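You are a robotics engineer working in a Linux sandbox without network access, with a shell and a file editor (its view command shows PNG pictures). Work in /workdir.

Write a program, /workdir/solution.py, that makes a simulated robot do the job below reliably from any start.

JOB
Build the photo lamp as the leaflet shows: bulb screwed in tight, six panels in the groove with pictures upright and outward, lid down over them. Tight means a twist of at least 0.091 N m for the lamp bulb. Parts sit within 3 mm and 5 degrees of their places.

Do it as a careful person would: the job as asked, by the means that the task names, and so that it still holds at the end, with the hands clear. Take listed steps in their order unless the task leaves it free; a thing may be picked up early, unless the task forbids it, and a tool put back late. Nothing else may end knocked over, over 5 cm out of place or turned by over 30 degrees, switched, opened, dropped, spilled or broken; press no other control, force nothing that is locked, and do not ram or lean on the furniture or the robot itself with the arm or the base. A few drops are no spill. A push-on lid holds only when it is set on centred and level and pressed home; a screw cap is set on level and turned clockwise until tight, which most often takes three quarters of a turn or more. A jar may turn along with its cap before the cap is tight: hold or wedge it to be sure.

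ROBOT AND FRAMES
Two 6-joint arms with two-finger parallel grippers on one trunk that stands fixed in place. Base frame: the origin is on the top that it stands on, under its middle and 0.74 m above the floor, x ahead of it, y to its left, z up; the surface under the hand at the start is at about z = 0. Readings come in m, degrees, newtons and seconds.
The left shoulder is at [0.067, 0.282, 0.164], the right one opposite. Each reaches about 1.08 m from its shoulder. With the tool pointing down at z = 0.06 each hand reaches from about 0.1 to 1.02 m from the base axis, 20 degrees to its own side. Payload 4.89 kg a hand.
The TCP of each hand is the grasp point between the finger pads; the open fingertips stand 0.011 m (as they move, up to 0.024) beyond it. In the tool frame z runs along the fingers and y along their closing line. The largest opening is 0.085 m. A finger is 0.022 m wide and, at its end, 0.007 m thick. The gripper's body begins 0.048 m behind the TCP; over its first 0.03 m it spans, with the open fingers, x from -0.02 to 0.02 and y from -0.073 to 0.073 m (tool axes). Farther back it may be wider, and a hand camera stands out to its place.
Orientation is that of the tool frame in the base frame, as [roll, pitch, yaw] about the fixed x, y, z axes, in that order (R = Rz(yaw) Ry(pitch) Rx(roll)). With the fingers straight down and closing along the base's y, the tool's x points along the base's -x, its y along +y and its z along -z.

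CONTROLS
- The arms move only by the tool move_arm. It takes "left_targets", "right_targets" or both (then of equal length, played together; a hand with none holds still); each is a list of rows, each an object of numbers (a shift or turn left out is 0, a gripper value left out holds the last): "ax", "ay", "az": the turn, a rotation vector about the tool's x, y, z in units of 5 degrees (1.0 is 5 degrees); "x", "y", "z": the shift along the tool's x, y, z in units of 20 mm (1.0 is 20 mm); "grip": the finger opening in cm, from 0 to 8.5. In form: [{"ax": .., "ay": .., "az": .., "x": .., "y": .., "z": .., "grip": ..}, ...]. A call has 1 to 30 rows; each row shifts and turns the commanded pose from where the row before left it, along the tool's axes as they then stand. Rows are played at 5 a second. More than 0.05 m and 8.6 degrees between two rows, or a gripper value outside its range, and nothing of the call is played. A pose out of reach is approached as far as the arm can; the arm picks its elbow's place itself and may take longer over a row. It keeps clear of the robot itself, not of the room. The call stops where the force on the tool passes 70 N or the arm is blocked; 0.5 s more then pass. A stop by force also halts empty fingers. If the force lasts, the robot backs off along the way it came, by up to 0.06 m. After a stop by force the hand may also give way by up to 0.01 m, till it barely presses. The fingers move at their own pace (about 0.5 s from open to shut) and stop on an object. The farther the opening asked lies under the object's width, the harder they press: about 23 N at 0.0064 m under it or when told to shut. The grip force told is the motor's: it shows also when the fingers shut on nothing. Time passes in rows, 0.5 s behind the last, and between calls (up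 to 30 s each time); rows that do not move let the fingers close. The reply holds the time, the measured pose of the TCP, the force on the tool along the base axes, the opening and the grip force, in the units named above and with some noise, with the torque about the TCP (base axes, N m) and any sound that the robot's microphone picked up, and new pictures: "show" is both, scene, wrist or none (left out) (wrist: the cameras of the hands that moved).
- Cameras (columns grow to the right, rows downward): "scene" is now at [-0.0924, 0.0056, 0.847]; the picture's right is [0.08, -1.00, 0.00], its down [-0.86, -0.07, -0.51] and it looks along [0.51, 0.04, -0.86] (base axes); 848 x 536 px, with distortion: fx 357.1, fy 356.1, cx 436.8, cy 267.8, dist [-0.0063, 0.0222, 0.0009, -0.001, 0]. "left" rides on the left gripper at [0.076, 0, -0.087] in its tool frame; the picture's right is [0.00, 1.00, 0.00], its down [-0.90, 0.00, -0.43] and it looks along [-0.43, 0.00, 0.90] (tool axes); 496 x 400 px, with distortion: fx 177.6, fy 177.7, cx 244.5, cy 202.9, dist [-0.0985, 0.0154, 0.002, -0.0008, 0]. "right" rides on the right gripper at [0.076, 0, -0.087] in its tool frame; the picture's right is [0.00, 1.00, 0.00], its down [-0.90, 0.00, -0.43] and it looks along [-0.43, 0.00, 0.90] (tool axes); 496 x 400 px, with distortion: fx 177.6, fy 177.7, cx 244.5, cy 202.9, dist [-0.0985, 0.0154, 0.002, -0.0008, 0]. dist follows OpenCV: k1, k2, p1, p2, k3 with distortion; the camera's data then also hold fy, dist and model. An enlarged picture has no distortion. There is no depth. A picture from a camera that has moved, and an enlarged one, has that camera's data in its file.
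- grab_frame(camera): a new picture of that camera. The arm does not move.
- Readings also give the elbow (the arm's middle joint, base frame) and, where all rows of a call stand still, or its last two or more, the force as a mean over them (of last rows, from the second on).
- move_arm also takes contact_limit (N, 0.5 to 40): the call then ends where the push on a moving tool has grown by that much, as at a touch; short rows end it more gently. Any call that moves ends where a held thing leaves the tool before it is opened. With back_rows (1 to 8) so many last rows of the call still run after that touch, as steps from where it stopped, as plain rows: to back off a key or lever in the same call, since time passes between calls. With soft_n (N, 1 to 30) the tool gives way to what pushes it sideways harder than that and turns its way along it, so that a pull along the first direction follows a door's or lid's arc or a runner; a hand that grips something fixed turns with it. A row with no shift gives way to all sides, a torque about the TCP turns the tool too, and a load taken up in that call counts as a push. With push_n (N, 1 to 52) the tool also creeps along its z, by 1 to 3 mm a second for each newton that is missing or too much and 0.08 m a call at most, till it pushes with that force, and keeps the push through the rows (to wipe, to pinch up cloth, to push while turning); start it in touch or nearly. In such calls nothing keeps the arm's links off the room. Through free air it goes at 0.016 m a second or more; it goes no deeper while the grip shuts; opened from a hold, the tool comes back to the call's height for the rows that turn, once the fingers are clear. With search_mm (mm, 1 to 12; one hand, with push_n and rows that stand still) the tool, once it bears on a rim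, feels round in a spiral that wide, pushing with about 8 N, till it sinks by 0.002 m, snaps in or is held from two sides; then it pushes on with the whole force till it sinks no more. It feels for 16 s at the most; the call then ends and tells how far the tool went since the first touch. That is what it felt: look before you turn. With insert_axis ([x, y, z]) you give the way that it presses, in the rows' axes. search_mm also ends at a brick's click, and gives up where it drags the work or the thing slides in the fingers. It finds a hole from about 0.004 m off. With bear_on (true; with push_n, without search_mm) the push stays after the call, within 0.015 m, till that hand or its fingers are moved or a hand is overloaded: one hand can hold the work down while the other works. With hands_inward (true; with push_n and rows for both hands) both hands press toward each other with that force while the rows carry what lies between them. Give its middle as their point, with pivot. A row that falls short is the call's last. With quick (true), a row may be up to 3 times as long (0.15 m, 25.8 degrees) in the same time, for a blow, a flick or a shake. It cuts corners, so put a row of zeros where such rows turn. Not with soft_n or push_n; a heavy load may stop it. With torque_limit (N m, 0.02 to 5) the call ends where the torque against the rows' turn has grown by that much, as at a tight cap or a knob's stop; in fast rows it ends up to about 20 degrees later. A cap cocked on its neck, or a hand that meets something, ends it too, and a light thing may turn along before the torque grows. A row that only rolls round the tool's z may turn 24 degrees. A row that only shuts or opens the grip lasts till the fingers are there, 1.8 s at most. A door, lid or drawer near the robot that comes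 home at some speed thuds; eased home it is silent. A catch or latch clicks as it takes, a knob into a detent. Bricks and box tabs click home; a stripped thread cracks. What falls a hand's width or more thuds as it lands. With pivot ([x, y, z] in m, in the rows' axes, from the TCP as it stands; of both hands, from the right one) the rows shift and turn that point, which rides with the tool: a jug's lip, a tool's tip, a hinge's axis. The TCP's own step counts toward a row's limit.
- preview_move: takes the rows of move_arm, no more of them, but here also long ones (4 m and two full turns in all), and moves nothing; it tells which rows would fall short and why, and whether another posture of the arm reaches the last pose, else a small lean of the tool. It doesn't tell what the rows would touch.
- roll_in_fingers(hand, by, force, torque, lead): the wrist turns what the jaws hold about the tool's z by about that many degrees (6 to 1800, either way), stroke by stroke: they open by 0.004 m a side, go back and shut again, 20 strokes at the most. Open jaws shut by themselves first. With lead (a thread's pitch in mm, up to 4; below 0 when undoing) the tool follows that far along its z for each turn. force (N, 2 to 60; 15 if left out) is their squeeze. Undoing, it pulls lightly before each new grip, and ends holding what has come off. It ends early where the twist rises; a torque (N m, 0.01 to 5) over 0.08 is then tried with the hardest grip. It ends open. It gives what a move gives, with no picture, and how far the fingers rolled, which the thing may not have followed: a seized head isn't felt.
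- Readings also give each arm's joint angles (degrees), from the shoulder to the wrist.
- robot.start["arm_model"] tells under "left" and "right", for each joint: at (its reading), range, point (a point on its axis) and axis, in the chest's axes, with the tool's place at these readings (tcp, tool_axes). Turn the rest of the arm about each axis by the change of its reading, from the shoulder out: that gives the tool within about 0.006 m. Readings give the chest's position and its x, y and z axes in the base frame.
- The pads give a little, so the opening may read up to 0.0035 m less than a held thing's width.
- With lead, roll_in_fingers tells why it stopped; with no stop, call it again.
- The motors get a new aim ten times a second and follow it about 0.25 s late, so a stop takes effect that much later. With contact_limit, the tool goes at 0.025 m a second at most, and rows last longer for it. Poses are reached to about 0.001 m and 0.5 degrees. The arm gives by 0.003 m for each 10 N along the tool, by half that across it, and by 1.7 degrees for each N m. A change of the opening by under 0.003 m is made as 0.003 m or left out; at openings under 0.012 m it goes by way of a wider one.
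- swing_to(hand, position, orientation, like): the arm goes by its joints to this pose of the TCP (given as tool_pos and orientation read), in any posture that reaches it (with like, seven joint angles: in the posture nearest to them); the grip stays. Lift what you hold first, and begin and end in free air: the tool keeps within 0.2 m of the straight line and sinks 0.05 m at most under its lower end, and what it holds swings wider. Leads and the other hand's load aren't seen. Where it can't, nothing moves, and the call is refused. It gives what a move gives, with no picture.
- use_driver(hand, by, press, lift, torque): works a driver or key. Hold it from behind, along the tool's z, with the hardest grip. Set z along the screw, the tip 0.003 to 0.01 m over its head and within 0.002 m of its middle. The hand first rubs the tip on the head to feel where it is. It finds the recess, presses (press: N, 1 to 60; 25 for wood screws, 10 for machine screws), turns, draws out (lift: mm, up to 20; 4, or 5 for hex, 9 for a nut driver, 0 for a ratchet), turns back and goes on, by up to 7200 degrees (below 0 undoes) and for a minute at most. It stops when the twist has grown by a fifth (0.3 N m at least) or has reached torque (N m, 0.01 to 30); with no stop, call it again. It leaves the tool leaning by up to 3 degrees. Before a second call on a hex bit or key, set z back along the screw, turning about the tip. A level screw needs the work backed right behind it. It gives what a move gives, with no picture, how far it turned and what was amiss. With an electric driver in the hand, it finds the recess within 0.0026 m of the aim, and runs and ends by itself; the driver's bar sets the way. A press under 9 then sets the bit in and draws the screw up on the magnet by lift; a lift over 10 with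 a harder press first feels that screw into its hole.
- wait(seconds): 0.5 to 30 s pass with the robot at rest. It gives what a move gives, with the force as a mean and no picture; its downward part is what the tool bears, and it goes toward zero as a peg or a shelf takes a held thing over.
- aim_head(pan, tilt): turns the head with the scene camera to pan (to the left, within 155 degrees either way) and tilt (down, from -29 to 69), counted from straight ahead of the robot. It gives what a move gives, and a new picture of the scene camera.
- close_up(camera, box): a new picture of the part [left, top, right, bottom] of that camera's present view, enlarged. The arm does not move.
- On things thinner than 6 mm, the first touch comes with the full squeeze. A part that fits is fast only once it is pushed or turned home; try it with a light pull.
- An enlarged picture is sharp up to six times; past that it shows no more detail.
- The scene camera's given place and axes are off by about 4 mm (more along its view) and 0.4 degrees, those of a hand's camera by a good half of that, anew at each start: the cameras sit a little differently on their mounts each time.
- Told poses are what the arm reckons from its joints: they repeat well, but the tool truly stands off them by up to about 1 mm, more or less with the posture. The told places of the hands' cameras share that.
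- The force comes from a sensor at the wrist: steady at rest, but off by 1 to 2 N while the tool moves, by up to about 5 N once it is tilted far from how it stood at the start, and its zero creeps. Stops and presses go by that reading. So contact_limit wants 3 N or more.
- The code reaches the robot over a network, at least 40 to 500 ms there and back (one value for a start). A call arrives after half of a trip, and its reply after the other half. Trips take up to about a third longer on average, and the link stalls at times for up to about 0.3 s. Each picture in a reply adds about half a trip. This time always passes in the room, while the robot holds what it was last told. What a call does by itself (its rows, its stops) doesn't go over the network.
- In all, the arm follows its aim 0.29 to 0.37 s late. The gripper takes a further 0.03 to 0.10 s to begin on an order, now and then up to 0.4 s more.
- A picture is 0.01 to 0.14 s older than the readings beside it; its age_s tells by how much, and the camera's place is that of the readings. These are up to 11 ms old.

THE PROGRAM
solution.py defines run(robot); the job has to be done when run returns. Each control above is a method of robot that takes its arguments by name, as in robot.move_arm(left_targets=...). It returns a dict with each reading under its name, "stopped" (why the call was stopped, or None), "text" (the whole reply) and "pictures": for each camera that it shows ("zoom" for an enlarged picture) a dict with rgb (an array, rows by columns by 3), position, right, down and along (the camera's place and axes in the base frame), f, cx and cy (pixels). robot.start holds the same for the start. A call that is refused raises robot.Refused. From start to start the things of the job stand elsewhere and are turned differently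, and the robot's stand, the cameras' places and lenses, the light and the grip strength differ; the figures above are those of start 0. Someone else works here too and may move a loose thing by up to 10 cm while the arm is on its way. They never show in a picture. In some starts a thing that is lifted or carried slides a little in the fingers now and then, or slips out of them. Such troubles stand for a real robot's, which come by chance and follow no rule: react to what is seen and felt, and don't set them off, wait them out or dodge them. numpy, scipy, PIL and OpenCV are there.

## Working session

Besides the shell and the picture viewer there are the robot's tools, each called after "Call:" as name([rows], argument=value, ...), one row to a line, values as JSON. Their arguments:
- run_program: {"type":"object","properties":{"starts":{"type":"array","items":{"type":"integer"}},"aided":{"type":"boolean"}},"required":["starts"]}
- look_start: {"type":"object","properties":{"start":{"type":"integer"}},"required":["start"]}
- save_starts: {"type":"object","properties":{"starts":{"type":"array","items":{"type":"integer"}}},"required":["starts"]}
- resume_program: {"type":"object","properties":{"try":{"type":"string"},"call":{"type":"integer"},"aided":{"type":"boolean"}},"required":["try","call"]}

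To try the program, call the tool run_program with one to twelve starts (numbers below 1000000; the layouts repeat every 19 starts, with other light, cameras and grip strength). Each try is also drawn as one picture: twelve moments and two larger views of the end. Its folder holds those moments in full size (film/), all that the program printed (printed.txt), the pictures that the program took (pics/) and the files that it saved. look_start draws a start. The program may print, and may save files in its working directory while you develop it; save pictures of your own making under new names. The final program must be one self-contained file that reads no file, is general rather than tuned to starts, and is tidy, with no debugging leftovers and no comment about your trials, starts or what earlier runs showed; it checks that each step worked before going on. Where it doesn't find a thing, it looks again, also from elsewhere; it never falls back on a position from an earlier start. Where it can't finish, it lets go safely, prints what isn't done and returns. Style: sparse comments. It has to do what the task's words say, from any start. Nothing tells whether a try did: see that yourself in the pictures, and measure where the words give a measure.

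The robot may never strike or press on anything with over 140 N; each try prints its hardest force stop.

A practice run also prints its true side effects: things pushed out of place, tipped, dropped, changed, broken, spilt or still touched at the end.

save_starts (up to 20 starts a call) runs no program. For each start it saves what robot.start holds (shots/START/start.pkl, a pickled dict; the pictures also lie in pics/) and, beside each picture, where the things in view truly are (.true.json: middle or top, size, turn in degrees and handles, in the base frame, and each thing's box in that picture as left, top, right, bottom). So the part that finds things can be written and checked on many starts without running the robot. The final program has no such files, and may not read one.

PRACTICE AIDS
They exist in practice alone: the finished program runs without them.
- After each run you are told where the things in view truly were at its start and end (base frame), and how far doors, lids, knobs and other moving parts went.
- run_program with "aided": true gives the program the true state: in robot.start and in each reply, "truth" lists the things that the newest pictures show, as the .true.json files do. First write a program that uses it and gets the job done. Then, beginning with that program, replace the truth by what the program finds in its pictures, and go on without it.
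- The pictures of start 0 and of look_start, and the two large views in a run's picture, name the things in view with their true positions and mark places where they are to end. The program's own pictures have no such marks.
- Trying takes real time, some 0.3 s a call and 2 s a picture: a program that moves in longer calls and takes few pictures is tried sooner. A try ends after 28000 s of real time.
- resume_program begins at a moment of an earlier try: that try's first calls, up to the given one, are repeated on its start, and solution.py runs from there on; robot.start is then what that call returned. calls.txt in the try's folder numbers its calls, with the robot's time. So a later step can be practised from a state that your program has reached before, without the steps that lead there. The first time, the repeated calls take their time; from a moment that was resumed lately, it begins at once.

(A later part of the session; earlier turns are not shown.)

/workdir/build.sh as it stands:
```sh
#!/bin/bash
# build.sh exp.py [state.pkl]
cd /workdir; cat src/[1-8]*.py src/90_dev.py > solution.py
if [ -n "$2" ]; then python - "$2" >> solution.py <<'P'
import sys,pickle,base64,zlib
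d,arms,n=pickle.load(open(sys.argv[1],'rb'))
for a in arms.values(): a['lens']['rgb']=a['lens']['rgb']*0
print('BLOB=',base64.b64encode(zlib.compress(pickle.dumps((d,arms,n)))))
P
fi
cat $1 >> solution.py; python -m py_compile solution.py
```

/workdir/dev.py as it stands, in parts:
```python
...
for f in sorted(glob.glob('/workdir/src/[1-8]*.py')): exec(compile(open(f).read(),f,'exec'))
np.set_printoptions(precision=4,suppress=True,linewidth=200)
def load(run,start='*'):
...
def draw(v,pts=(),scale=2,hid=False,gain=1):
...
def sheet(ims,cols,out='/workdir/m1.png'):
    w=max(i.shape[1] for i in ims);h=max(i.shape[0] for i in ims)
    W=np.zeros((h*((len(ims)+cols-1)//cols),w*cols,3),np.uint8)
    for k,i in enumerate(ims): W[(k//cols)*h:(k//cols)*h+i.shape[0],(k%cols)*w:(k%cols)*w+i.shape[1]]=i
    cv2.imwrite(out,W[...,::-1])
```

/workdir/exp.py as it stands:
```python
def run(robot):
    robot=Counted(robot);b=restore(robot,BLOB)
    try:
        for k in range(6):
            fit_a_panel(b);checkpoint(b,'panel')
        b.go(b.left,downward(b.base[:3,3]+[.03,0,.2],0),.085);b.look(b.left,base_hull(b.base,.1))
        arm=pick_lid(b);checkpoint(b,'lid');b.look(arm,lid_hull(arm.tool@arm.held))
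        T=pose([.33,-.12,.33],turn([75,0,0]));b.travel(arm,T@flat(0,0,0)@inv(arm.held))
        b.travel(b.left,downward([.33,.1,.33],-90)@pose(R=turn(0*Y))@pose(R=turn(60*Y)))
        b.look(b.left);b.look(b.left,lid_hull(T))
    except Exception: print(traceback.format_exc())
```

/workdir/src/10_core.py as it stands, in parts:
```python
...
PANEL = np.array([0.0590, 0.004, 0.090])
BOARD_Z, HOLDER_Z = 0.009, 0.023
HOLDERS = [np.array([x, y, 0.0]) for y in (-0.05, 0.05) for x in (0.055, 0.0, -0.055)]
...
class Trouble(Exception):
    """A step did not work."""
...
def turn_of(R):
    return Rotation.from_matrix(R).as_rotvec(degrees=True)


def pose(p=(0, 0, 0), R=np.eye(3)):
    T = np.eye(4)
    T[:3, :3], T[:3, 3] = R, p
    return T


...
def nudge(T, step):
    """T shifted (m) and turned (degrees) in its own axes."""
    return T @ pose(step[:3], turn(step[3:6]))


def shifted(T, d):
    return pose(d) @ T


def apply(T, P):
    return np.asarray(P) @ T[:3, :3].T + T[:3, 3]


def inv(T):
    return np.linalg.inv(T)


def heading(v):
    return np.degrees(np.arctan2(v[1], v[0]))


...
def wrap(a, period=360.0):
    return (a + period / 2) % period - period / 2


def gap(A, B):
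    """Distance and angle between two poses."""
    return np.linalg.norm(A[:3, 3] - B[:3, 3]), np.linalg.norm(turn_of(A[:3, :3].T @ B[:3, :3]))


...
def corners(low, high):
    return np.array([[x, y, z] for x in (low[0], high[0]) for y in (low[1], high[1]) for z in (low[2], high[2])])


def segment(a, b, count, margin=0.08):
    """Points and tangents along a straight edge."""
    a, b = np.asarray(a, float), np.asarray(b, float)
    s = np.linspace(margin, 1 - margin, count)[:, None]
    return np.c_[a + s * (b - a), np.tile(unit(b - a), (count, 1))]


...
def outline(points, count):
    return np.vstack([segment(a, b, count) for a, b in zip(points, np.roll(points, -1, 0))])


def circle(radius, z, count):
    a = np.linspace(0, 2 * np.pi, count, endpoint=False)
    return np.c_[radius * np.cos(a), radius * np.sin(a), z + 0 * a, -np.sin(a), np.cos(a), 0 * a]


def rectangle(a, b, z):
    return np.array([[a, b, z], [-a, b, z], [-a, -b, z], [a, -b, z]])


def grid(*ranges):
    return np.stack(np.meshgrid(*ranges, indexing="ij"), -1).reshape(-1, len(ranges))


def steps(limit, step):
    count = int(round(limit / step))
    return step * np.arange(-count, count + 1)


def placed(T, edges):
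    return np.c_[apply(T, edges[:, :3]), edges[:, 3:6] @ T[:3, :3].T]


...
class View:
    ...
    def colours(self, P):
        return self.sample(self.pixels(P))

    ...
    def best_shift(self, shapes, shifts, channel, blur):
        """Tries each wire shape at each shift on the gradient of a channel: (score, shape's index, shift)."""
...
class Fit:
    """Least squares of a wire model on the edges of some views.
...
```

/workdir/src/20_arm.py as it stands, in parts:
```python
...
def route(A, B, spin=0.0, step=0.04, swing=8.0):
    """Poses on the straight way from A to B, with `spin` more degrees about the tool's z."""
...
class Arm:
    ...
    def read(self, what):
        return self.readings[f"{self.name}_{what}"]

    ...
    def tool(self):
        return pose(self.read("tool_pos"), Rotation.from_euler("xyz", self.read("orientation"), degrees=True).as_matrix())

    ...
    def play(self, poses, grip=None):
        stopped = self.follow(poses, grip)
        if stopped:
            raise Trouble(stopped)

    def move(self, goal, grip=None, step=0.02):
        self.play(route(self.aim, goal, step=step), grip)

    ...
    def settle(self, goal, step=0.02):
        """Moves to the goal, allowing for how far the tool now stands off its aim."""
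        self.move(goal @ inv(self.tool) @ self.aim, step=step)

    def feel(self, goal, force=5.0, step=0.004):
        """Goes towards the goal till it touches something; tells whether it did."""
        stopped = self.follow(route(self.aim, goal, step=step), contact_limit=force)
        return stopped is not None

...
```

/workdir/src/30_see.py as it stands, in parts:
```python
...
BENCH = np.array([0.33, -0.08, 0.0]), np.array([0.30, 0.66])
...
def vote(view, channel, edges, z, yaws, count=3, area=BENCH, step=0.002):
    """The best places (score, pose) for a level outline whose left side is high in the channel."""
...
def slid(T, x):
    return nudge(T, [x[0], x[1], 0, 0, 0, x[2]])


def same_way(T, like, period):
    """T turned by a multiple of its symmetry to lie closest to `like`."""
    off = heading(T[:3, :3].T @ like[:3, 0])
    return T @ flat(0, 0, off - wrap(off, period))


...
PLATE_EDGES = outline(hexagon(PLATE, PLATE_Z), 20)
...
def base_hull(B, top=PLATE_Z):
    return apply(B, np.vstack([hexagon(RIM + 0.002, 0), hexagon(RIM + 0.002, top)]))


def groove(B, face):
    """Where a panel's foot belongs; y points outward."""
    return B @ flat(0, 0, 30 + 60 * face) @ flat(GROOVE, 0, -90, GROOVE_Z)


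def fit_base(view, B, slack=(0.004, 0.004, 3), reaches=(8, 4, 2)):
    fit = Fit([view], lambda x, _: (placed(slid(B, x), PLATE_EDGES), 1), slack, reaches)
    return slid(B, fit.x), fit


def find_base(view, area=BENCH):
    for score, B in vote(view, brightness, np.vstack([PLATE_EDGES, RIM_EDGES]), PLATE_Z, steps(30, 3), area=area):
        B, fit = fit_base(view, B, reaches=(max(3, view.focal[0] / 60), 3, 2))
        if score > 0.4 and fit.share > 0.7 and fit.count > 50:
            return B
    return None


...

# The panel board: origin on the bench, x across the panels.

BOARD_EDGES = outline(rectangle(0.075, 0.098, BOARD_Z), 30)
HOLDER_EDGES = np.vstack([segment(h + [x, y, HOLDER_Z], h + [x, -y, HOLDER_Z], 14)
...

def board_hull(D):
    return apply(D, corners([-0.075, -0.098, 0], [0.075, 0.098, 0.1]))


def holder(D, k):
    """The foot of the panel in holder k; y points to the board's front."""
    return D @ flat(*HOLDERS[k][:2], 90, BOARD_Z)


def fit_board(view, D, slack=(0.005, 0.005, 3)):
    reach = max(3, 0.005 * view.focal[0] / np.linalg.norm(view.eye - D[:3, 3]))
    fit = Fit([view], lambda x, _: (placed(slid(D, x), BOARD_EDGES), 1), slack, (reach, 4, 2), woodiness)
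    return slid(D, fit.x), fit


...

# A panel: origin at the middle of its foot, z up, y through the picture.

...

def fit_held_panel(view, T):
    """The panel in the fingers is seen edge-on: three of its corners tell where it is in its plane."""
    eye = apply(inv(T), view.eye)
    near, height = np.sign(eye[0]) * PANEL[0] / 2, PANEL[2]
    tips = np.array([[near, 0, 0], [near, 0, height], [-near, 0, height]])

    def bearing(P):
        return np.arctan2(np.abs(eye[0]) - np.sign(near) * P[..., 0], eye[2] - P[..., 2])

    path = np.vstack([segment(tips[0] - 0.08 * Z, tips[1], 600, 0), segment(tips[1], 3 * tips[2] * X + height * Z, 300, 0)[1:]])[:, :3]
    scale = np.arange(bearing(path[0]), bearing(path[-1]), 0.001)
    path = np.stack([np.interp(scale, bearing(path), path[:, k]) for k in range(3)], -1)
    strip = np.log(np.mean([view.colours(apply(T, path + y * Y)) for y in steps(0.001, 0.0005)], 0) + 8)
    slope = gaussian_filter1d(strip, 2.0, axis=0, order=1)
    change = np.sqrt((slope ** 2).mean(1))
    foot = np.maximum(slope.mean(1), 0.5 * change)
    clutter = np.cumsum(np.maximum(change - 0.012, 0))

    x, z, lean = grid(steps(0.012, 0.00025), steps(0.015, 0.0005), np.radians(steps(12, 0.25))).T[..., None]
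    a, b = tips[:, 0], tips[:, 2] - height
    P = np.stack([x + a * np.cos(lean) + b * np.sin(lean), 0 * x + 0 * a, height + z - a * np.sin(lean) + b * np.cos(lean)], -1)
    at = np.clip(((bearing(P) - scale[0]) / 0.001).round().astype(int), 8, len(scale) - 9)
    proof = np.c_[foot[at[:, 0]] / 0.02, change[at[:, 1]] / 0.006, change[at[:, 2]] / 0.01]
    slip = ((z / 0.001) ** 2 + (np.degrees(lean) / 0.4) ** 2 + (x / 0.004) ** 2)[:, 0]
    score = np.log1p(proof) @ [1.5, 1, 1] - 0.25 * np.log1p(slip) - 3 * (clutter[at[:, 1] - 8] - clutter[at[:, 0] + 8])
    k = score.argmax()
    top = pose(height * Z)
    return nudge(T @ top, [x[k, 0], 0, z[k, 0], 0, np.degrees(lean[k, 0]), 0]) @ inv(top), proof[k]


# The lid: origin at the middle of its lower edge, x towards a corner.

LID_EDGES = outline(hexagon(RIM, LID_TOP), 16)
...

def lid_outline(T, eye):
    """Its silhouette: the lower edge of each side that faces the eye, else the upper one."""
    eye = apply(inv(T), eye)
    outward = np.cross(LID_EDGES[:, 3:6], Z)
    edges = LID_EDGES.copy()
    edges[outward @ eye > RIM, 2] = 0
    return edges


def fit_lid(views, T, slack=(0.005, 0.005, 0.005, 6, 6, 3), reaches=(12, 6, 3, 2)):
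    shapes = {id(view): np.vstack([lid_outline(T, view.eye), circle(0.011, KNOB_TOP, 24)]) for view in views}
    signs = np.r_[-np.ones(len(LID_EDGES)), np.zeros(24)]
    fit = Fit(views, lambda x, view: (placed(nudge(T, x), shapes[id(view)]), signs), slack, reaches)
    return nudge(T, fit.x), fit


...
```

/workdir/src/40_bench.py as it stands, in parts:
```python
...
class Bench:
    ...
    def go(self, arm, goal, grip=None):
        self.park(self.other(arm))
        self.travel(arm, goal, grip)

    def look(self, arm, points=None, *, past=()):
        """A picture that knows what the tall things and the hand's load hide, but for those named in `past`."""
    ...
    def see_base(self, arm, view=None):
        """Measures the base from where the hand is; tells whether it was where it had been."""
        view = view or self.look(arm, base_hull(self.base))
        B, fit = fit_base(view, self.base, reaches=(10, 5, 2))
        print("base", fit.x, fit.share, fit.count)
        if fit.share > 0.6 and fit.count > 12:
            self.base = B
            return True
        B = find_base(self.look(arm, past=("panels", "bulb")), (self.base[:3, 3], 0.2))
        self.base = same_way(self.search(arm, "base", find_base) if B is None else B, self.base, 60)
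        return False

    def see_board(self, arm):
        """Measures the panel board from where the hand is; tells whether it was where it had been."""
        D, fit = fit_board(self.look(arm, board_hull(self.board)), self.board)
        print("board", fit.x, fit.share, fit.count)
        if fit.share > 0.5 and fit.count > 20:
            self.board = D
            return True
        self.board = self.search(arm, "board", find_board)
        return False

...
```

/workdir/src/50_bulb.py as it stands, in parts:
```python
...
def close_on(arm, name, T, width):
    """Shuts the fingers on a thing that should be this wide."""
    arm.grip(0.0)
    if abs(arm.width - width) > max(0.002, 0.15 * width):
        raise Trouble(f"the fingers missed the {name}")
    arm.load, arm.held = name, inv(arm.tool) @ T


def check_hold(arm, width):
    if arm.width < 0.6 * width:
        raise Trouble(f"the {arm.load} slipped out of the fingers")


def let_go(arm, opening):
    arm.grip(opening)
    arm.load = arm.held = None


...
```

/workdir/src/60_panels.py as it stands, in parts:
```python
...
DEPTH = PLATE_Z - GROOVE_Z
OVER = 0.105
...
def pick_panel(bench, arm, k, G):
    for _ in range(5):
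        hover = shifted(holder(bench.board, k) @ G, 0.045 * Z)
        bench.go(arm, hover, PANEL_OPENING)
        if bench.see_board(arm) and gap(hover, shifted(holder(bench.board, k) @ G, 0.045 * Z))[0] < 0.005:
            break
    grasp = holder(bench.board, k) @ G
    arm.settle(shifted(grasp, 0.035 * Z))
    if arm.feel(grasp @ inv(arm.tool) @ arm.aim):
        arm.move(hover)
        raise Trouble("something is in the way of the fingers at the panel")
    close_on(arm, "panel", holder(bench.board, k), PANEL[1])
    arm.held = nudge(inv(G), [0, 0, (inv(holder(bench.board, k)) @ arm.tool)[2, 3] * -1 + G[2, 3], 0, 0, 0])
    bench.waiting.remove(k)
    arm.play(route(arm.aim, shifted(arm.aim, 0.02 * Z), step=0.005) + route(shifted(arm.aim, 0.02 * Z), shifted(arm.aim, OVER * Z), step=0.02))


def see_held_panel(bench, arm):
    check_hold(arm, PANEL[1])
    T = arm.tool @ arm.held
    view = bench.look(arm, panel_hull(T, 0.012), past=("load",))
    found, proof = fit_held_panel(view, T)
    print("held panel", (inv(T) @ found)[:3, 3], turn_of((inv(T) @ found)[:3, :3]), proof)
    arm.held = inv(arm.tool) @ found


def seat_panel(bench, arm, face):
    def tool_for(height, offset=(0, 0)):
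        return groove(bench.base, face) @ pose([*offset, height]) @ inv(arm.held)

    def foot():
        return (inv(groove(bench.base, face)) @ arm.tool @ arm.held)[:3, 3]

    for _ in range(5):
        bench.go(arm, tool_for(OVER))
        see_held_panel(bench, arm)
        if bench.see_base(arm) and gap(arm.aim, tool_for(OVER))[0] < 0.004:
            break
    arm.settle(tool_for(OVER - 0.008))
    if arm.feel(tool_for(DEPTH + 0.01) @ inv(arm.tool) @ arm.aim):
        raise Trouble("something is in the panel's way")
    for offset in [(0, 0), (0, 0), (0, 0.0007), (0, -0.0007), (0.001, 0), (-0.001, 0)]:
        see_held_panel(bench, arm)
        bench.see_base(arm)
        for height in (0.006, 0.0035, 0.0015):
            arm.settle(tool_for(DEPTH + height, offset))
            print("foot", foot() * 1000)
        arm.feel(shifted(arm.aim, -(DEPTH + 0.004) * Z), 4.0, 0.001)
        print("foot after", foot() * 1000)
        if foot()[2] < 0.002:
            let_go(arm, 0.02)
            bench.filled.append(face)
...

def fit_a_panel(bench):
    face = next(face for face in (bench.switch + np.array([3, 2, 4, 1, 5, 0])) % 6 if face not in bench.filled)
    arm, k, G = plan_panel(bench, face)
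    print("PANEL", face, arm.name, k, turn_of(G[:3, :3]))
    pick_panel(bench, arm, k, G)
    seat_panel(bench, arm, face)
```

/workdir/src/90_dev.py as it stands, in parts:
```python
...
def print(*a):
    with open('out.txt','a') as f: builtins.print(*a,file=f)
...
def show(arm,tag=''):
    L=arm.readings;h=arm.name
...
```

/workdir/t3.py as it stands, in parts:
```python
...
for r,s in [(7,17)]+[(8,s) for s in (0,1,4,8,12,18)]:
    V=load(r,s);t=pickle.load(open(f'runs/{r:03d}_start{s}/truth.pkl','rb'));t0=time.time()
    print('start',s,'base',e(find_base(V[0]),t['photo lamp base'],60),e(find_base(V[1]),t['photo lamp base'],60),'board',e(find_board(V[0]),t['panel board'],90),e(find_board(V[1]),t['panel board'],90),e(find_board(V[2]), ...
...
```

View /workdir/m1.png

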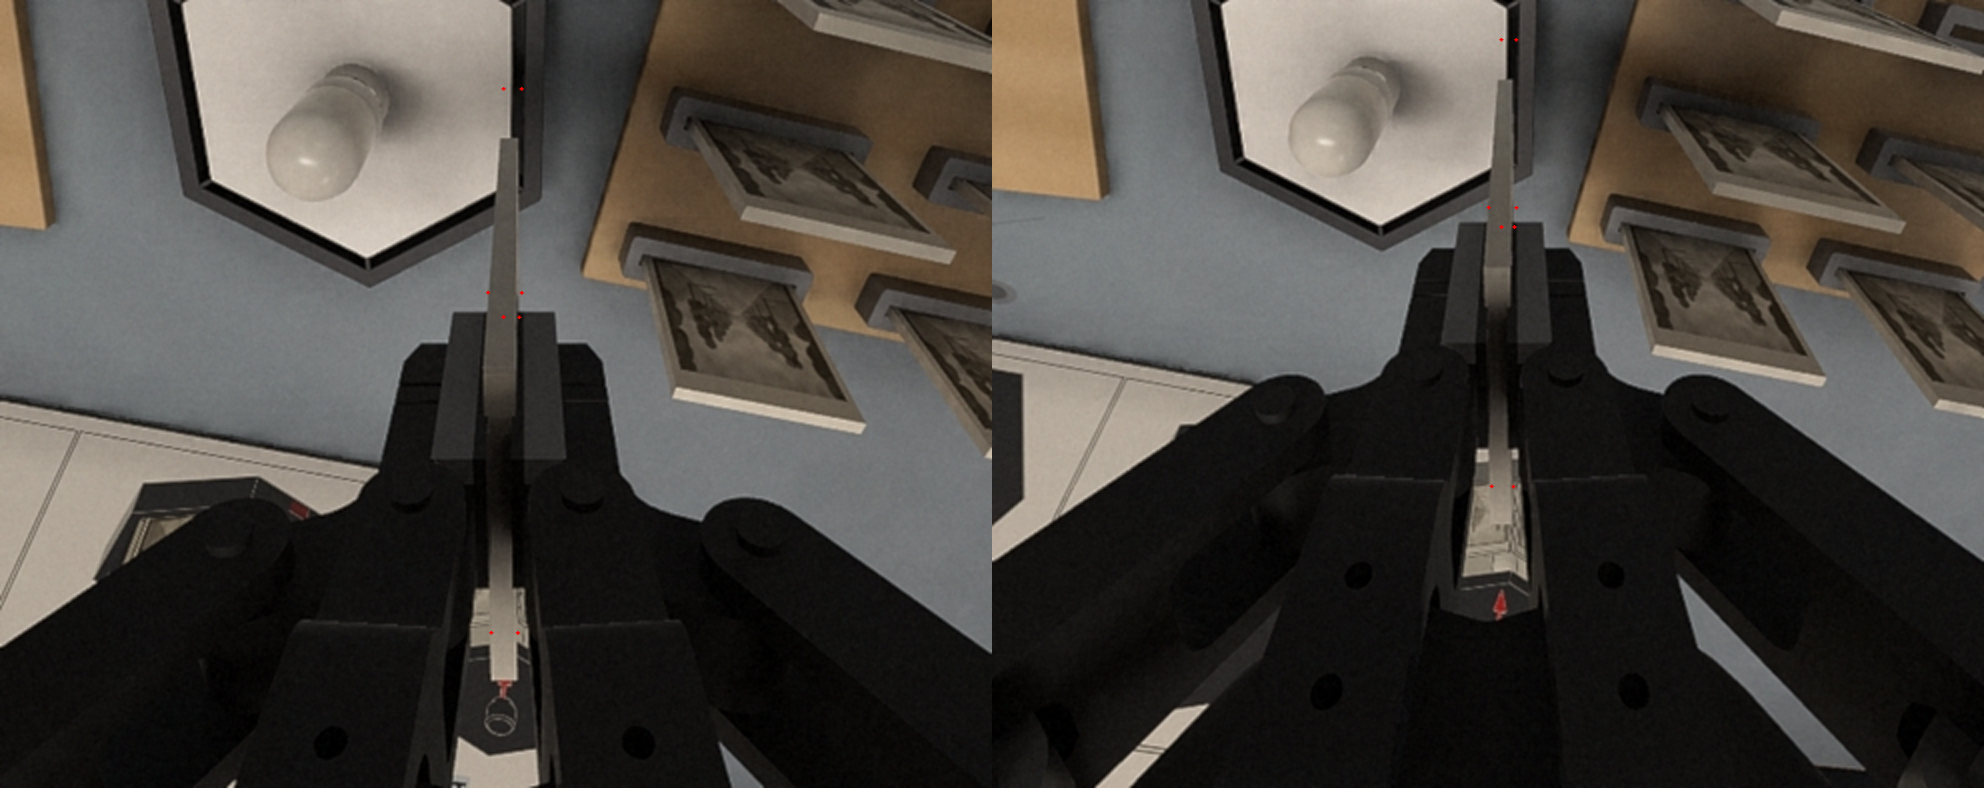

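```bash
cd /workdir; python - <<'E'
s=open('src/30_see.py').read()
s=s.replace('''def same_way(''','''def silhouette(edges, low, eye):
    """Of an upright prism with these top edges: the lower edge of each side that faces the eye, else the upper one."""
    facing = ((eye - edges[:, :3]) * np.cross(edges[:, 3:6], Z)).sum(1) > 0
    edges = edges.copy()
    edges[facing, 2] = low
    return edges


def reverse(edges):
    return edges * [1, 1, 1, -1, -1, -1]


def track(view, T, edges, channel, spread=0.016, swing=6):
    """Follows a thing that lies on the bench to a place near T: (pose, fit)."""
    pixel = np.linalg.norm(view.eye - T[:3, 3]) / view.focal[0]
    poses = [slid(T, [0, 0, yaw]) for yaw in steps(swing, 2)]
    shifts = grid(steps(spread, 0.001), steps(spread, 0.001), [0.0])
    _, k, shift = view.best_shift([placed(P, edges) for P in poses], shifts, channel, max(1.0, 0.0007 / pixel))
    start = shifted(poses[k], shift)
    fit = Fit([view], lambda x, _: (placed(slid(start, x), edges), 1), (0.002, 0.002, 2), (4, 2), channel)
    return slid(start, fit.x), fit


def same_way(''')
a=s.index('BOARD_EDGES =');b=s.index('def board_hull')
s=s[:a]+'''BOARD_EDGES = outline(rectangle(0.075, 0.098, BOARD_Z), 24)
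HOLDER_EDGES = np.vstack([outline(rectangle(0.0088, 0.0355, HOLDER_Z) + h, 7) for h in HOLDERS])


'''+s[b:]
a=s.index('def fit_board');b=s.index('# A panel: origin')
s=s[:a]+'''def track_board(view, D):
    eye = apply(inv(D), view.eye)
    return track(view, D, np.vstack([silhouette(BOARD_EDGES, 0, eye), reverse(silhouette(HOLDER_EDGES, BOARD_Z, eye))]), woodiness)


def find_board(view, area=BENCH):
    edges = np.vstack([BOARD_EDGES, reverse(HOLDER_EDGES[np.abs(HOLDER_EDGES[:, 4]) > 0.5])])
    for score, D in vote(view, woodiness, edges, BOARD_Z + 0.004, steps(90, 3), area=area):
        D, fit = track_board(view, D)
        if score > 0.2 and fit.share > 0.45:
            return D
    return None


'''+s[b:]
a=s.index('def lid_outline');b=s.index('def fit_lid')
s=s[:a]+s[b:]
s=s.replace('lid_outline(T, view.eye)','silhouette(LID_EDGES, 0, apply(inv(T), view.eye))')
a=s.index('def fit_held_panel');b=s.index('# The lid: origin')
s=s[:a]+'''def fit_held_panel(view, T):
    """The panel in the fingers is seen edge-on: three of its corners tell where it is in its plane."""
    eye = apply(inv(T), view.eye)
    near, height, tick = np.sign(eye[0]) * PANEL[0] / 2, PANEL[2], 0.0008
    tips = np.array([[near, 0, 0], [near, 0, height], [-near, 0, height]])

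    def bearing(P):
        return np.arctan2(np.abs(eye[0]) - np.sign(near) * P[..., 0], eye[2] - P[..., 2])

    path = np.vstack([np.linspace(tips[0] - 0.2 * Z, tips[1], 600), np.linspace(tips[1], tips[2] * [4, 0, 1], 300)[1:]])
    scale = np.arange(bearing(path[0]), bearing(path[-1]), tick)
    path = np.stack([np.interp(scale, bearing(path), path[:, k]) for k in range(3)], -1)
    path = eye + (path - eye) * np.minimum(eye[2] / (eye[2] - path[:, 2:]), 1)
    strip = np.log(np.array([view.colours(apply(T, path * [1, 0, 1] + y * Y)) for y in (-0.001, 0, 0.001)]) + 20)
    sharp, soft = (gaussian_filter1d(strip, pixels / (tick * view.focal[0]), axis=1, order=1) / (tick * view.focal[0])
                   for pixels in (1.0, 3.0))
    change = np.maximum(np.linalg.norm(sharp, axis=2) - np.linalg.norm(soft, axis=2), 0).mean(0)
    clutter = np.cumsum(np.maximum(change - 0.008, 0)) * tick * view.focal[0]

    x, z, lean = grid(steps(0.014, 0.0002), steps(0.014, 0.0005), np.radians(steps(10, 0.5))).T[..., None]
    a, b = tips[:, 0], tips[:, 2] - height
    P = np.stack([x + a * np.cos(lean) + b * np.sin(lean), 0 * x * a, height + z - a * np.sin(lean) + b * np.cos(lean)], -1)
    at = np.clip(((bearing(P) - scale[0]) / tick).round().astype(int), 12, len(scale) - 13)
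    proof = change[at] / [0.01, 0.004, 0.008]
    slip = ((z / 0.001) ** 2 + (np.degrees(lean) / 0.5) ** 2)[:, 0]
    score = 2 * np.log1p(proof[:, 0]) + np.tanh(proof[:, 1:] / 2).sum(1) - 0.3 * np.log1p(slip) - (x[:, 0] / 0.03) ** 2
    k = np.argmax(score - 20 * (clutter[at[:, 1] - 12] - clutter[at[:, 0] + 12]))
    top = pose(height * Z)
    return nudge(T @ top, [x[k, 0], 0, z[k, 0], 0, np.degrees(lean[k, 0]), 0]) @ inv(top), proof[k], (scale, change, bearing(tips), at[k])


'''+s[b:]
open('src/30_see.py','w').write(s)
E
cat > t4.py <<'E'
from dev import *
import time
import matplotlib; matplotlib.use('Agg'); import matplotlib.pyplot as plt
fig,ax=plt.subplots(5,1,figsize=(16,10));ax=iter(ax)
V=load(5)
H=pose([0,0,.0843],np.diag([1.,-1,-1]))
def test(v,H,ds):
  for d in ds:
    T,p,dbg=fit_held_panel(v,nudge(v.tool@H,d));D=inv(v.tool@H)@T
    print(D[:3,3]*1000,turn_of(D[:3,:3])[1].round(1),p.round(1),end=' | ')
    if d is ds[0]:
        a=next(ax);a.plot(dbg[0],dbg[1]);a.plot(dbg[0][dbg[3]],dbg[1][dbg[3]],'ro');a.set_ylim(0,.08)
  print()
ds=([0]*6,[.002,0,.003,0,3,0],[-.002,0,-.006,0,-5,0],[0,0,.006,0,0,0])
for k in (10,11): test(V[k],H,ds)
W=load(11)
for k in (1,3,5): test(W[k],nudge(W[1].held,[-.005,0,0,0,0,0]),ds)
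plt.tight_layout();plt.savefig('m1.png',dpi=80)
D,f=track_board(W[0],W[0].state['board']);print(D[:3,3],heading(D[:3,0]),f.share,f.count)
for r,s in [(7,17)]+[(8,s) for s in (0,1,4,8,12,18)]:
    V=load(r,s);t=pickle.load(open(f'runs/{r:03d}_start{s}/truth.pkl','rb'))['panel board']
    for v in V[:3]:
        D=find_board(v); print(None if D is None else (((D[:2,3]-t['centre'][:2])*1000).round(1),round(wrap(heading(D[:3,0])-t['yaw'],90),1),round(track_board(v,D)[1].share,2)),end=' ')
    print()
E
sed -i "s/np.set_printoptions(precision=4,suppress=True,linewidth=200)/np.set_printoptions(precision=4,suppress=True,linewidth=200,legacy='1.25')/" dev.py; python t4.py
```

```text
Traceback (most recent call last):
  File "/workdir/t4.py", line 3, in <module>
    import matplotlib; matplotlib.use('Agg'); import matplotlib.pyplot as plt
    ^^^^^^^^^^^^^^^^^
ModuleNotFoundError: No module named 'matplotlib'
```

View /workdir/m1.png

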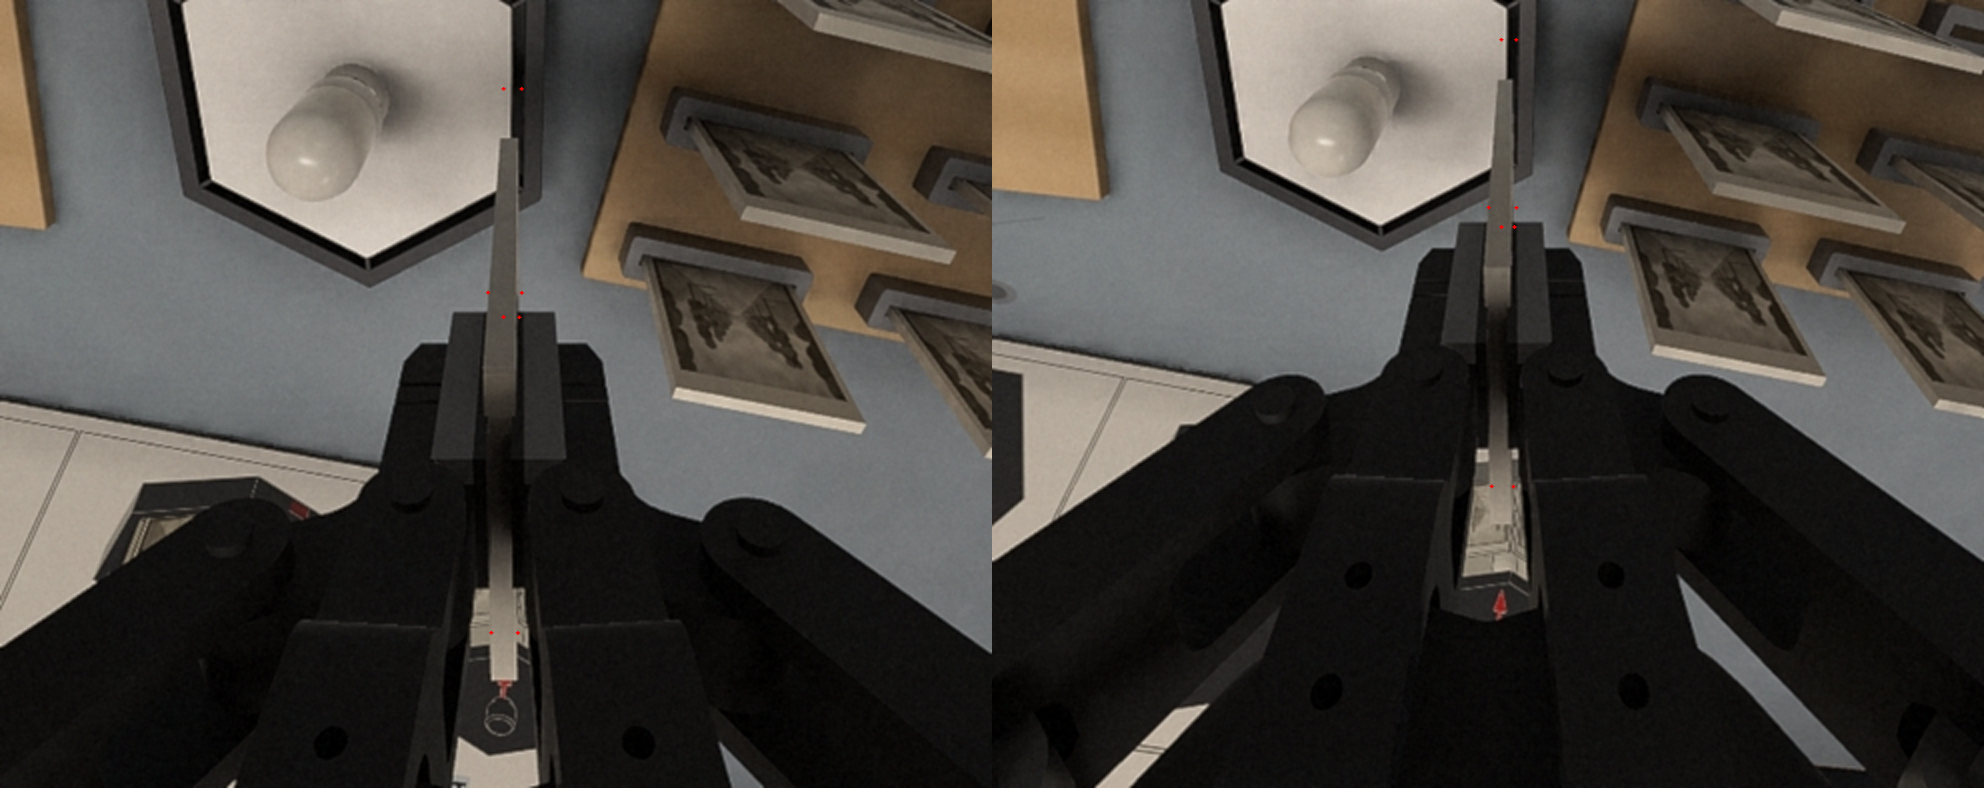

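```bash
cd /workdir; cat >> dev.py <<'E'
def plot(x,y,marks=(),top=.08,w=1200,h=120):
    im=np.full((h,w,3),255,np.uint8);u=(x-x[0])/(x[-1]-x[0])*(w-1);v=h-1-np.clip(y/top,0,1)*(h-2)
    cv2.polylines(im,[np.c_[u,v].astype(np.int32)],False,(0,0,0))
    for m in marks: cv2.circle(im,(int(u[m]),int(v[m])),4,(255,0,0),-1)
    return im
E
python - <<'E'
s=open('/workdir/t4.py').read()
s=s.replace("import matplotlib; matplotlib.use('Agg'); import matplotlib.pyplot as plt\nfig,ax=plt.subplots(5,1,figsize=(16,10));ax=iter(ax)","ims=[]")
s=s.replace("a=next(ax);a.plot(dbg[0],dbg[1]);a.plot(dbg[0][dbg[3]],dbg[1][dbg[3]],'ro');a.set_ylim(0,.08)","ims.append(plot(dbg[0],dbg[1],dbg[3]))")
s=s.replace("plt.tight_layout();plt.savefig('m1.png',dpi=80)","sheet(ims,1)")
open('/workdir/t4.py','w').write(s)
E
python t4.py && echo OK
```

```text
[1.  0.  0.5] 0.0 [22.9  5.3  5.5] | [-1.155   0.     -6.9813] 13.0 [14.5  0.   1.2] | [ 0.9831  0.     -3.7176] -6.0 [24.2  2.1  7.8] | [2.8293 0.     8.0137] 1.0 [24.6  6.6  1.3] | 
[ 1.6 -0.   0.5] -0.0 [41.8 11.8  3.9] | [-0.2872 -0.     -9.5302] 13.0 [ 1.9 51.4  0.6] | [-0.5765 -0.     -9.7669] -2.0 [41.2 41.1  2. ] | [ 2.6146 -0.      5.0034] 0.5 [41.3 50.7  0.5] | 
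[16.3559 -0.      0.5308] -1.5 [24.6  2.8 24.1] | [14.8086 -0.      2.8294] 3.0 [20.6  8.4 10.4] | [-11.6271  -0.      -6.7872] -7.0 [26.7  6.3  3.8] | [14.7559 -0.      5.5308] -1.5 [24.9  3.8 14.6] | 
[14.4283  0.      7.8673] -10.0 [16.4  3.1  8.5] | [15.3792  0.      5.0369] -6.5 [20.7  3.1 42. ] | [  1.1729   0.     -11.2549] -13.5 [4.5 5.8 5.6] | [14.6283  0.      7.8673] -10.0 [18.4  1.9 25.1] | 
[16.0613 -0.      2.2774] -4.5 [21.8  5.3 11.6] | [15.9424 -0.      2.5396] -4.5 [24.4  4.8 15.9] | [-2.3873 -0.     -6.7667] -12.5 [32.7 96.5  8.2] | [14.3707  0.      5.0137] -1.0 [21.   3.8 11.4] | 
[0.2763 0.1517 0.    ] -2.3970239506851247 0.6694915254237288 79
(array([-3.2, -1.9]), 0.0, 0.86) (array([-0.7, -2.1]), -0.1, 0.67) (array([-1.9, -0.7]), 0.1, 0.57) 
(array([-3.7, -2.1]), -0.7, 0.67) (array([-2.9,  6.8]), -0.6, 0.55) (array([-2. , -1.2]), -0.5, 0.56) 
(array([ 1.9, -0.2]), 0.1, 0.69) (array([ 2.6, -1. ]), 0.1, 0.59) (array([ 3.3, -0.4]), 0.0, 0.52) 
(array([ 0.2, -4.5]), 0.1, 0.88) (array([ 1.6, -6.7]), 0.0, 0.68) (array([ 1.4, -3.4]), 0.1, 0.54) 
(array([ 1. , -1.3]), 0.4, 0.78) (array([-1.5, -2.6]), 0.1, 0.56) (array([1. , 0.3]), 0.4, 0.47) 
(array([ 7.2, -0.9]), -0.3, 0.78) (array([0.6, 2.4]), -0.2, 0.69) (array([7.4, 1.1]), -0.3, 0.53) 
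(array([-0.6, -2.8]), 0.1, 0.75) (array([-0.7, -2.8]), 0.2, 0.61) (array([ 0.2, -2. ]), 0.3, 0.52) 
OK
```

View /workdir/m1.png

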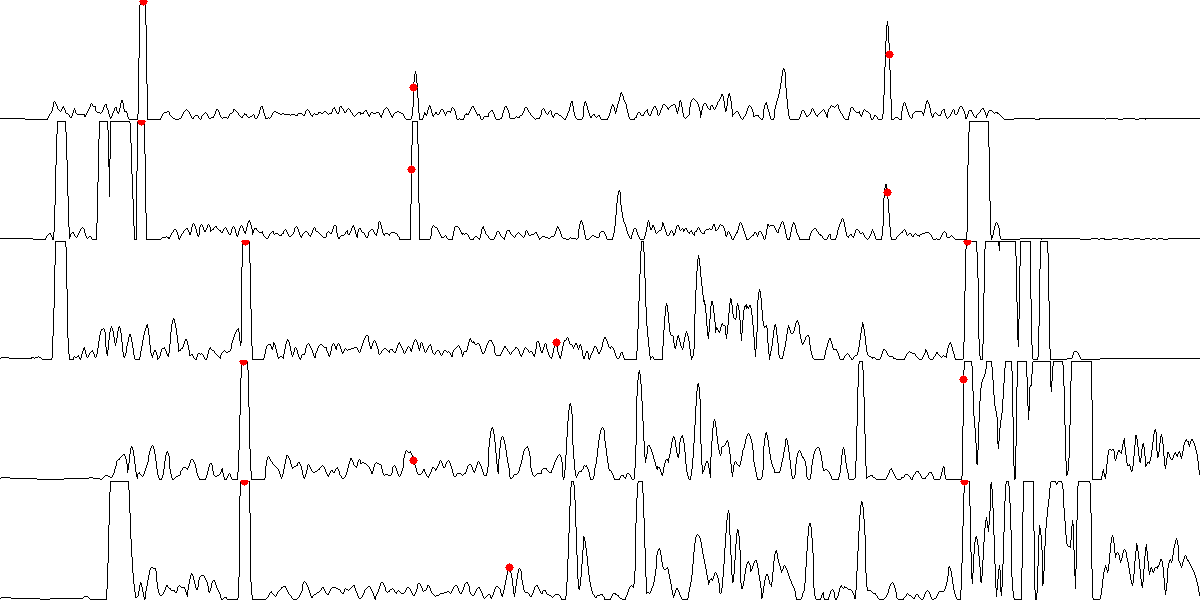

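```bash
cd /workdir
python - <<'E'
s=open('src/30_see.py').read()
a=s.index('def fit_held_panel');b=s.index('# The lid: origin')
s=s[:a]+'''def panel_foot(view, T, spread=0.014):
    """A held panel shows edge-on, as a plain strip that ends at its foot: T, slid along its width to suit."""
    side = np.sign(apply(inv(T), view.eye)[0])
    tick = 0.25 * np.linalg.norm(view.eye - T[:3, 3]) / view.focal[0]
    s = steps(spread, tick)
    strip = np.log(np.array([view.colours(apply(T, np.outer(side * (PANEL[0] / 2 + s), X) + y * Y))
                             for y in (-0.001, 0, 0.001)]) + 20)
    change = 4 * np.linalg.norm(gaussian_filter1d(strip, 4, axis=1, order=1, mode="nearest"), axis=2).mean(0)
    clutter = np.cumsum(np.maximum(change - 0.02, 0)) / 4
    k = np.argmax(np.log1p(change[16:] / 0.02) - 12 * clutter[:-16]) + 16
    return T @ pose(side * s[k] * X) if change[k] > 0.02 else None


def panel_sideways(view, T):
    """T, leaning in the fingers as the long edges of that strip show."""
    x = np.sign(apply(inv(T), view.eye)[0]) * PANEL[0] / 2
    edges = np.vstack([segment([x, y, 0], [x, y, 0.06], 30, 0.03) for y in (-0.002, 0.002)])
    top = pose(PANEL[2] * Z)

    def leaning(x):
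        return nudge(T @ top, [0, x[0], 0, x[1], 0, 0]) @ inv(top)

    fit = Fit([view], lambda x, _: (placed(leaning(x), edges), 0), [0.0003, 0.5], (4, 2))
    print("sideways", fit.x, fit.share, fit.count)
    return leaning(fit.x) if fit.share > 0.5 else T


'''+s[b:]
s=s.replace('''def find_base(''','''def track_base(view, B):
    return track(view, B, PLATE_EDGES, brightness)


def find_base(''')
open('src/30_see.py','w').write(s)

s=open('src/40_bench.py').read()
s=s.replace('''        B, fit = fit_base(view, self.base, reaches=(10, 5, 2))
        print("base", fit.x, fit.share, fit.count)''','''        B, fit = track_base(view, self.base)
        print("base", (B - self.base)[:2, 3] * 1000, heading(B[:3, 0]), fit.share, fit.count)''')
s=s.replace('''        D, fit = fit_board(self.look(arm, board_hull(self.board)), self.board)
        print("board", fit.x, fit.share, fit.count)
        if fit.share > 0.5 and''','''        D, fit = track_board(self.look(arm, board_hull(self.board)), self.board)
        print("board", D[:2, 3], heading(D[:3, 0]), fit.share, fit.count)
        if fit.share > 0.45 and''')
open('src/40_bench.py','w').write(s)

s=open('src/60_panels.py').read()
a=s.index('    close_on(arm, "panel"');b=s.index('def fit_a_panel')
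s=s[:a]+'''    close_on(arm, "panel", holder(bench.board, k), PANEL[1])
    arm.held = inv(G) @ pose((grasp - arm.tool)[2, 3] * Z)
    bench.waiting.remove(k)
    out, up = shifted(arm.aim, 0.02 * Z), shifted(arm.aim, (OVER + 0.003) * Z)
    aside = shifted(up, -0.027 * np.sign(HOLDERS[k][0] + 0.001) * bench.board[:3, 0])
    arm.play(route(arm.aim, out, step=0.005) + route(out, up, step=0.02) + route(up, aside, step=0.015))
    check_hold(arm, PANEL[1])
    view = bench.look(arm, apply(arm.tool @ arm.held, corners([-0.045, -0.01, 0], [0.045, 0.01, 0.05])), past=("load", "panels"))
    arm.held = inv(view.tool) @ panel_sideways(view, view.tool @ arm.held)
    see_foot(arm, view)


def see_foot(arm, view):
    """Gives how far the panel's foot lay off where it was thought to be."""
    check_hold(arm, PANEL[1])
    T = view.tool @ arm.held
    found = panel_foot(view, T)
    print("held panel", None if found is None else (inv(T) @ found)[0, 3] * 1000)
    if found is None:
        return 0.0
    arm.held = inv(view.tool) @ found
    return gap(T, found)[0]


def seat_panel(bench, arm, face):
    def tool_for(height, offset=(0, 0)):
        return groove(bench.base, face) @ pose([*offset, height]) @ inv(arm.held)

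    def foot():
        return (inv(groove(bench.base, face)) @ arm.tool @ arm.held)[:3, 3]

    def measure():
        view = bench.look(arm, np.vstack([base_hull(bench.base), apply(arm.tool @ arm.held, corners([-0.045, 0, 0], [0.045, 0, 0.02]))]))
        see_foot(arm, view)
        return bench.see_base(arm, view)

    for _ in range(5):
        bench.go(arm, tool_for(OVER))
        if measure() and gap(arm.aim, tool_for(OVER))[0] < 0.004:
            break
    arm.settle(tool_for(OVER - 0.008))
    if arm.feel(tool_for(DEPTH + 0.01) @ inv(arm.tool) @ arm.aim):
        raise Trouble("something is in the panel's way")
    for offset in [(0, 0), (0, 0), (0, 0.0007), (0, -0.0007), (0.001, 0), (-0.001, 0)]:
        measure()
        for height in (0.006, 0.0035, 0.0015):
            arm.settle(tool_for(DEPTH + height, offset))
            print("foot", foot() * 1000)
        arm.feel(shifted(arm.aim, -(DEPTH + 0.004) * Z), 4.0, 0.001)
        print("foot after", foot() * 1000)
        if foot()[2] < 0.002:
            let_go(arm, 0.02)
            bench.filled.append(face)
            arm.move(shifted(arm.aim, 0.05 * Z), step=0.01)
            return
        arm.move(shifted(arm.aim, (DEPTH + 0.01 - foot()[2]) * Z))
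    raise Trouble("a panel does not enter the groove")


'''+s[b:]
open('src/60_panels.py','w').write(s)
E
./build.sh exp.py runs/009_start4/state99.pkl
cat > t4.py <<'E'
from dev import *
V=load(5);H=pose([0,0,.0843],np.diag([1.,-1,-1]))
W=load(11)
for v,h in [(V[k],H) for k in (10,11,12,13)]+[(W[k],W[1].held) for k in (1,2,3,4,5,6)]:
    v.hidden=[];T=panel_sideways(v,v.tool@h);F=panel_foot(v,T);print((inv(v.tool@h)@F)[:3,3]*1000)
E
python t4.py
```

```text
sideways [0.    0.028] 0.7833333333333333 47
[0.9637 0.0763 0.    ]
sideways [-0.0002 -0.0637] 0.7166666666666667 43
[ 1.3915 -0.3006  0.0001]
sideways [-0.0002 -0.0851] 0.6333333333333333 38
[ 1.3718 -0.2898  0.0001]
sideways [-0.0002 -0.1624] 0.8333333333333334 50
[ 0.6419 -0.4428  0.0004]
sideways [-0.0005  0.7447] 0.5 30
[11.3847 -0.      0.    ]
sideways [-0.0003  0.6339] 0.5666666666666667 34
[11.5092  0.714   0.0055]
sideways [-0.0007  0.8322] 0.6 36
[11.1031  0.6465  0.0095]
sideways [-0.0006  0.6256] 0.5666666666666667 34
[11.0631  0.4321  0.0054]
sideways [-0.0008  0.9759] 0.7166666666666667 43
[11.1274  0.7602  0.0131]
sideways [-0.0009  1.2375] 0.5166666666666667 31
[11.213   1.0835  0.021 ]
```

Call:
resume_program(try="runs/009_start4", call=99)

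```text
start 4: the program ran to its end; ended at 411 s after 121 calls; force stops 0; side effects: lamp panel4 is still touched; picture: runs/012_start4/film.png
truly, at the start (base frame, m): photo lamp base middle [0.282, -0.043, 0.02], turned 9.0 degrees; photo panel middle [0.225, 0.204, 0.054], turned -93.0 degrees; photo panel middle [0.278, 0.201, 0.054], turned -93.0 degrees; photo panel middle [0.335, 0.199, 0.054], turned -93.0 degrees; photo panel middle [0.22, 0.104, 0.054], turned -93.0 degrees; photo panel middle [0.273, 0.101, 0.054], turned -93.0 degrees; photo panel middle [0.33, 0.099, 0.054], turned -93.0 degrees; photo lamp lid middle [0.333, -0.374, 0.025], turned 34.0 degrees; lamp bulb middle [0.29, -0.232, 0.022], turned 12.0 degrees; photo lamp leaflet middle [0.554, -0.107, 0.133], turned -93.0 degrees; lid board middle [0.293, -0.279, 0.012], turned -87.0 degrees; folded cleaning cloth middle [0.94, 0.36, 0.13], turned 180.0 degrees
truly, at the end (base frame, m): photo lamp base middle [0.282, -0.044, 0.02], turned 9.0 degrees; photo panel middle [0.273, 0.009, 0.057], turned -171.0 degrees; photo panel middle [0.231, -0.025, 0.057], turned -110.0 degrees; photo panel middle [0.337, 0.198, 0.054], turned -93.0 degrees; photo panel middle [0.326, -0.009, 0.057], turned 130.0 degrees; photo panel middle [0.334, -0.065, 0.078], turned 70.0 degrees; photo panel middle [0.332, 0.098, 0.054], turned -93.0 degrees; photo lamp lid middle [0.333, -0.374, 0.025], turned 34.0 degrees; lamp bulb middle [0.282, -0.044, 0.06], turned 109.0 degrees; photo lamp leaflet middle [0.554, -0.107, 0.133], turned -93.0 degrees; lid board middle [0.293, -0.279, 0.012], turned -87.0 degrees; panel board middle [0.277, 0.151, 0.012], turned -93.0 degrees
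```

```bash
cd /workdir; d=$(ls -d runs/* | tail -1); echo $d; cut -c1-200 $d/out.txt | grep -v "^  [#l]" | tr '\n' ';' | sed 's/PANEL/\nPANEL/g; s/  */ /g; s/\([0-9]\.[0-9][0-9][0-9]\)[0-9]*/\1/g'
```

```text
runs/012_start4

PANEL 1 left 5 [ 0. 180. 0.];board [0.276 0.151] -2.383 0.683 80;board [0.276 0.151] -2.375 0.645 82;sideways [-0.000 -0.011] 0.933 56;held panel -0.402;held panel 0.376;base [ 0.943 -0.205] 9.816 0.742 78;held panel -0.397;base [-0.619 0.339] 9.674 1.0 61;foot [ 0.260 -0.122 17.401];foot [ 0.474 -0.337 16.301];foot [-0.183 0.817 12.900];foot after [-0.545 0.046 -0.400];CHECKPOINT 119 panel;
PANEL 0 left 2 [ 0. 180. 0.];board [0.275 0.151] -2.320 0.656 86;sideways [-0.000 -0.012] 0.8 48;held panel 1.387e-14;held panel 0.565;base [-0.497 -1.230] 9.739 0.972 71;held panel 0.099;base [0.187 0.438] 9.721 1.0 28;foot [ 0.021 0.440 17.802];foot [-0.217 0.099 15.798];foot [ 0.753 -0.557 13.602];foot after [ 0.034 0.448 -0.297];CHECKPOINT 137 panel;
PANEL 2 left 4 [ 0. 180. 0.];board [0.276 0.151 ] -2.379 0.656 111;sideways [-0. -0.100] 0.916 55;held panel 0.801;held panel 0.279;base [0.198 1.019] 9.820 1.0 66;held panel -0.594;base [-0.058 0.059] 9.883 1.0 60;foot [ 0.096 0.156 18.002];foot [ 0.262 -0.276 15.702 ];foot [-0.663 0.085 13.499];foot after [-0.550 0.178 0.399];CHECKPOINT 155 panel;
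PANEL 5 left 1 [ 0. 180. 0.];board [0.276 0.151 ] -2.350 0.646 84;sideways [-0.000 -0.043 ] 0.916 55;held panel 0.321;held panel 0.650;base [-0.500 -1.296] 9.918 1.0 39;held panel -0.098;base [10. 9.] 9.918 0.0 0;foot [ 0.037 0.218 18.503];foot [-0.075 0.010 15.697];foot [-0.016 0.140 13.197];foot after [ 0.241 0.023 11.997];held panel 0.496;base [11.607 6.861] 9.963 0.244 11;foot [-0.980 0.290 18.017];foot [-0.016 -0.574 15.102];foot [-0.080 0.467 14.102];foot after [-0.054 0.840 11.101 ];held panel -0.197;base [13.052 8.694] 9.667 0.021 1;foot [ 1.685 -0.243 18.195];foot [-0.372 0.697 15.195];foot [-0.432 0.567 13.995];foot after [-0.477 1.126 11.495];held panel -0.098;base [9.955 9.146] 9.854 0.303 10;foot [ 0.453 -2.251 17.711];foot [-0.084 -0.676 15.402];foot [-0.070 -0.096 13.297 ];foot after [ 0.135 0.031 11.798];held panel 0.294;base [12.440 9.034] 8.923 0.040 2;foot [ 1.351 0.698 18.294 ];foot [ 1.116 -0.261 15.504];foot [ 0.565 -0.932 13.099];foot after [ 0.844 -0.137 12.001];held panel -0.098;base [ 9. 13.] 9.621 0.0 0;foot [ 1.061 -0.176 17.408];foot [-2.104 -0.982 15.201];foot [-0.322 -0.028 14.504];foot after [-0.565 0.627 11.204];Traceback (most recent call last):; File "solution.py", line 1383, in run; fit_a_panel(b);checkpoint(b,'panel'); ~~~~~~~~~~~^^^; File "solution.py", line 1307, in fit_a_panel; seat_panel(bench, arm, face); ~~~~~~~~~~^^^^^^^^^^^^^^^^^^; File "solution.py", line 1299, in seat_panel; raise Trouble("a panel does not enter the groove");<run_path>.Trouble: a panel does not enter the groove;;
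```

```bash
cd /workdir; cat > t4.py <<'E'
from dev import *
V=load(12)
ims=[]
for k in (7,8,15,16):
    v=V[k];B=V[15].state['base']
    ims.append(draw(v,[(placed(B,PLATE_EDGES)[::3],(255,0,0))],1.6,hid=False,gain=1.2))
sheet(ims,2)
E
python t4.py && echo OK
```

```text
OK
```

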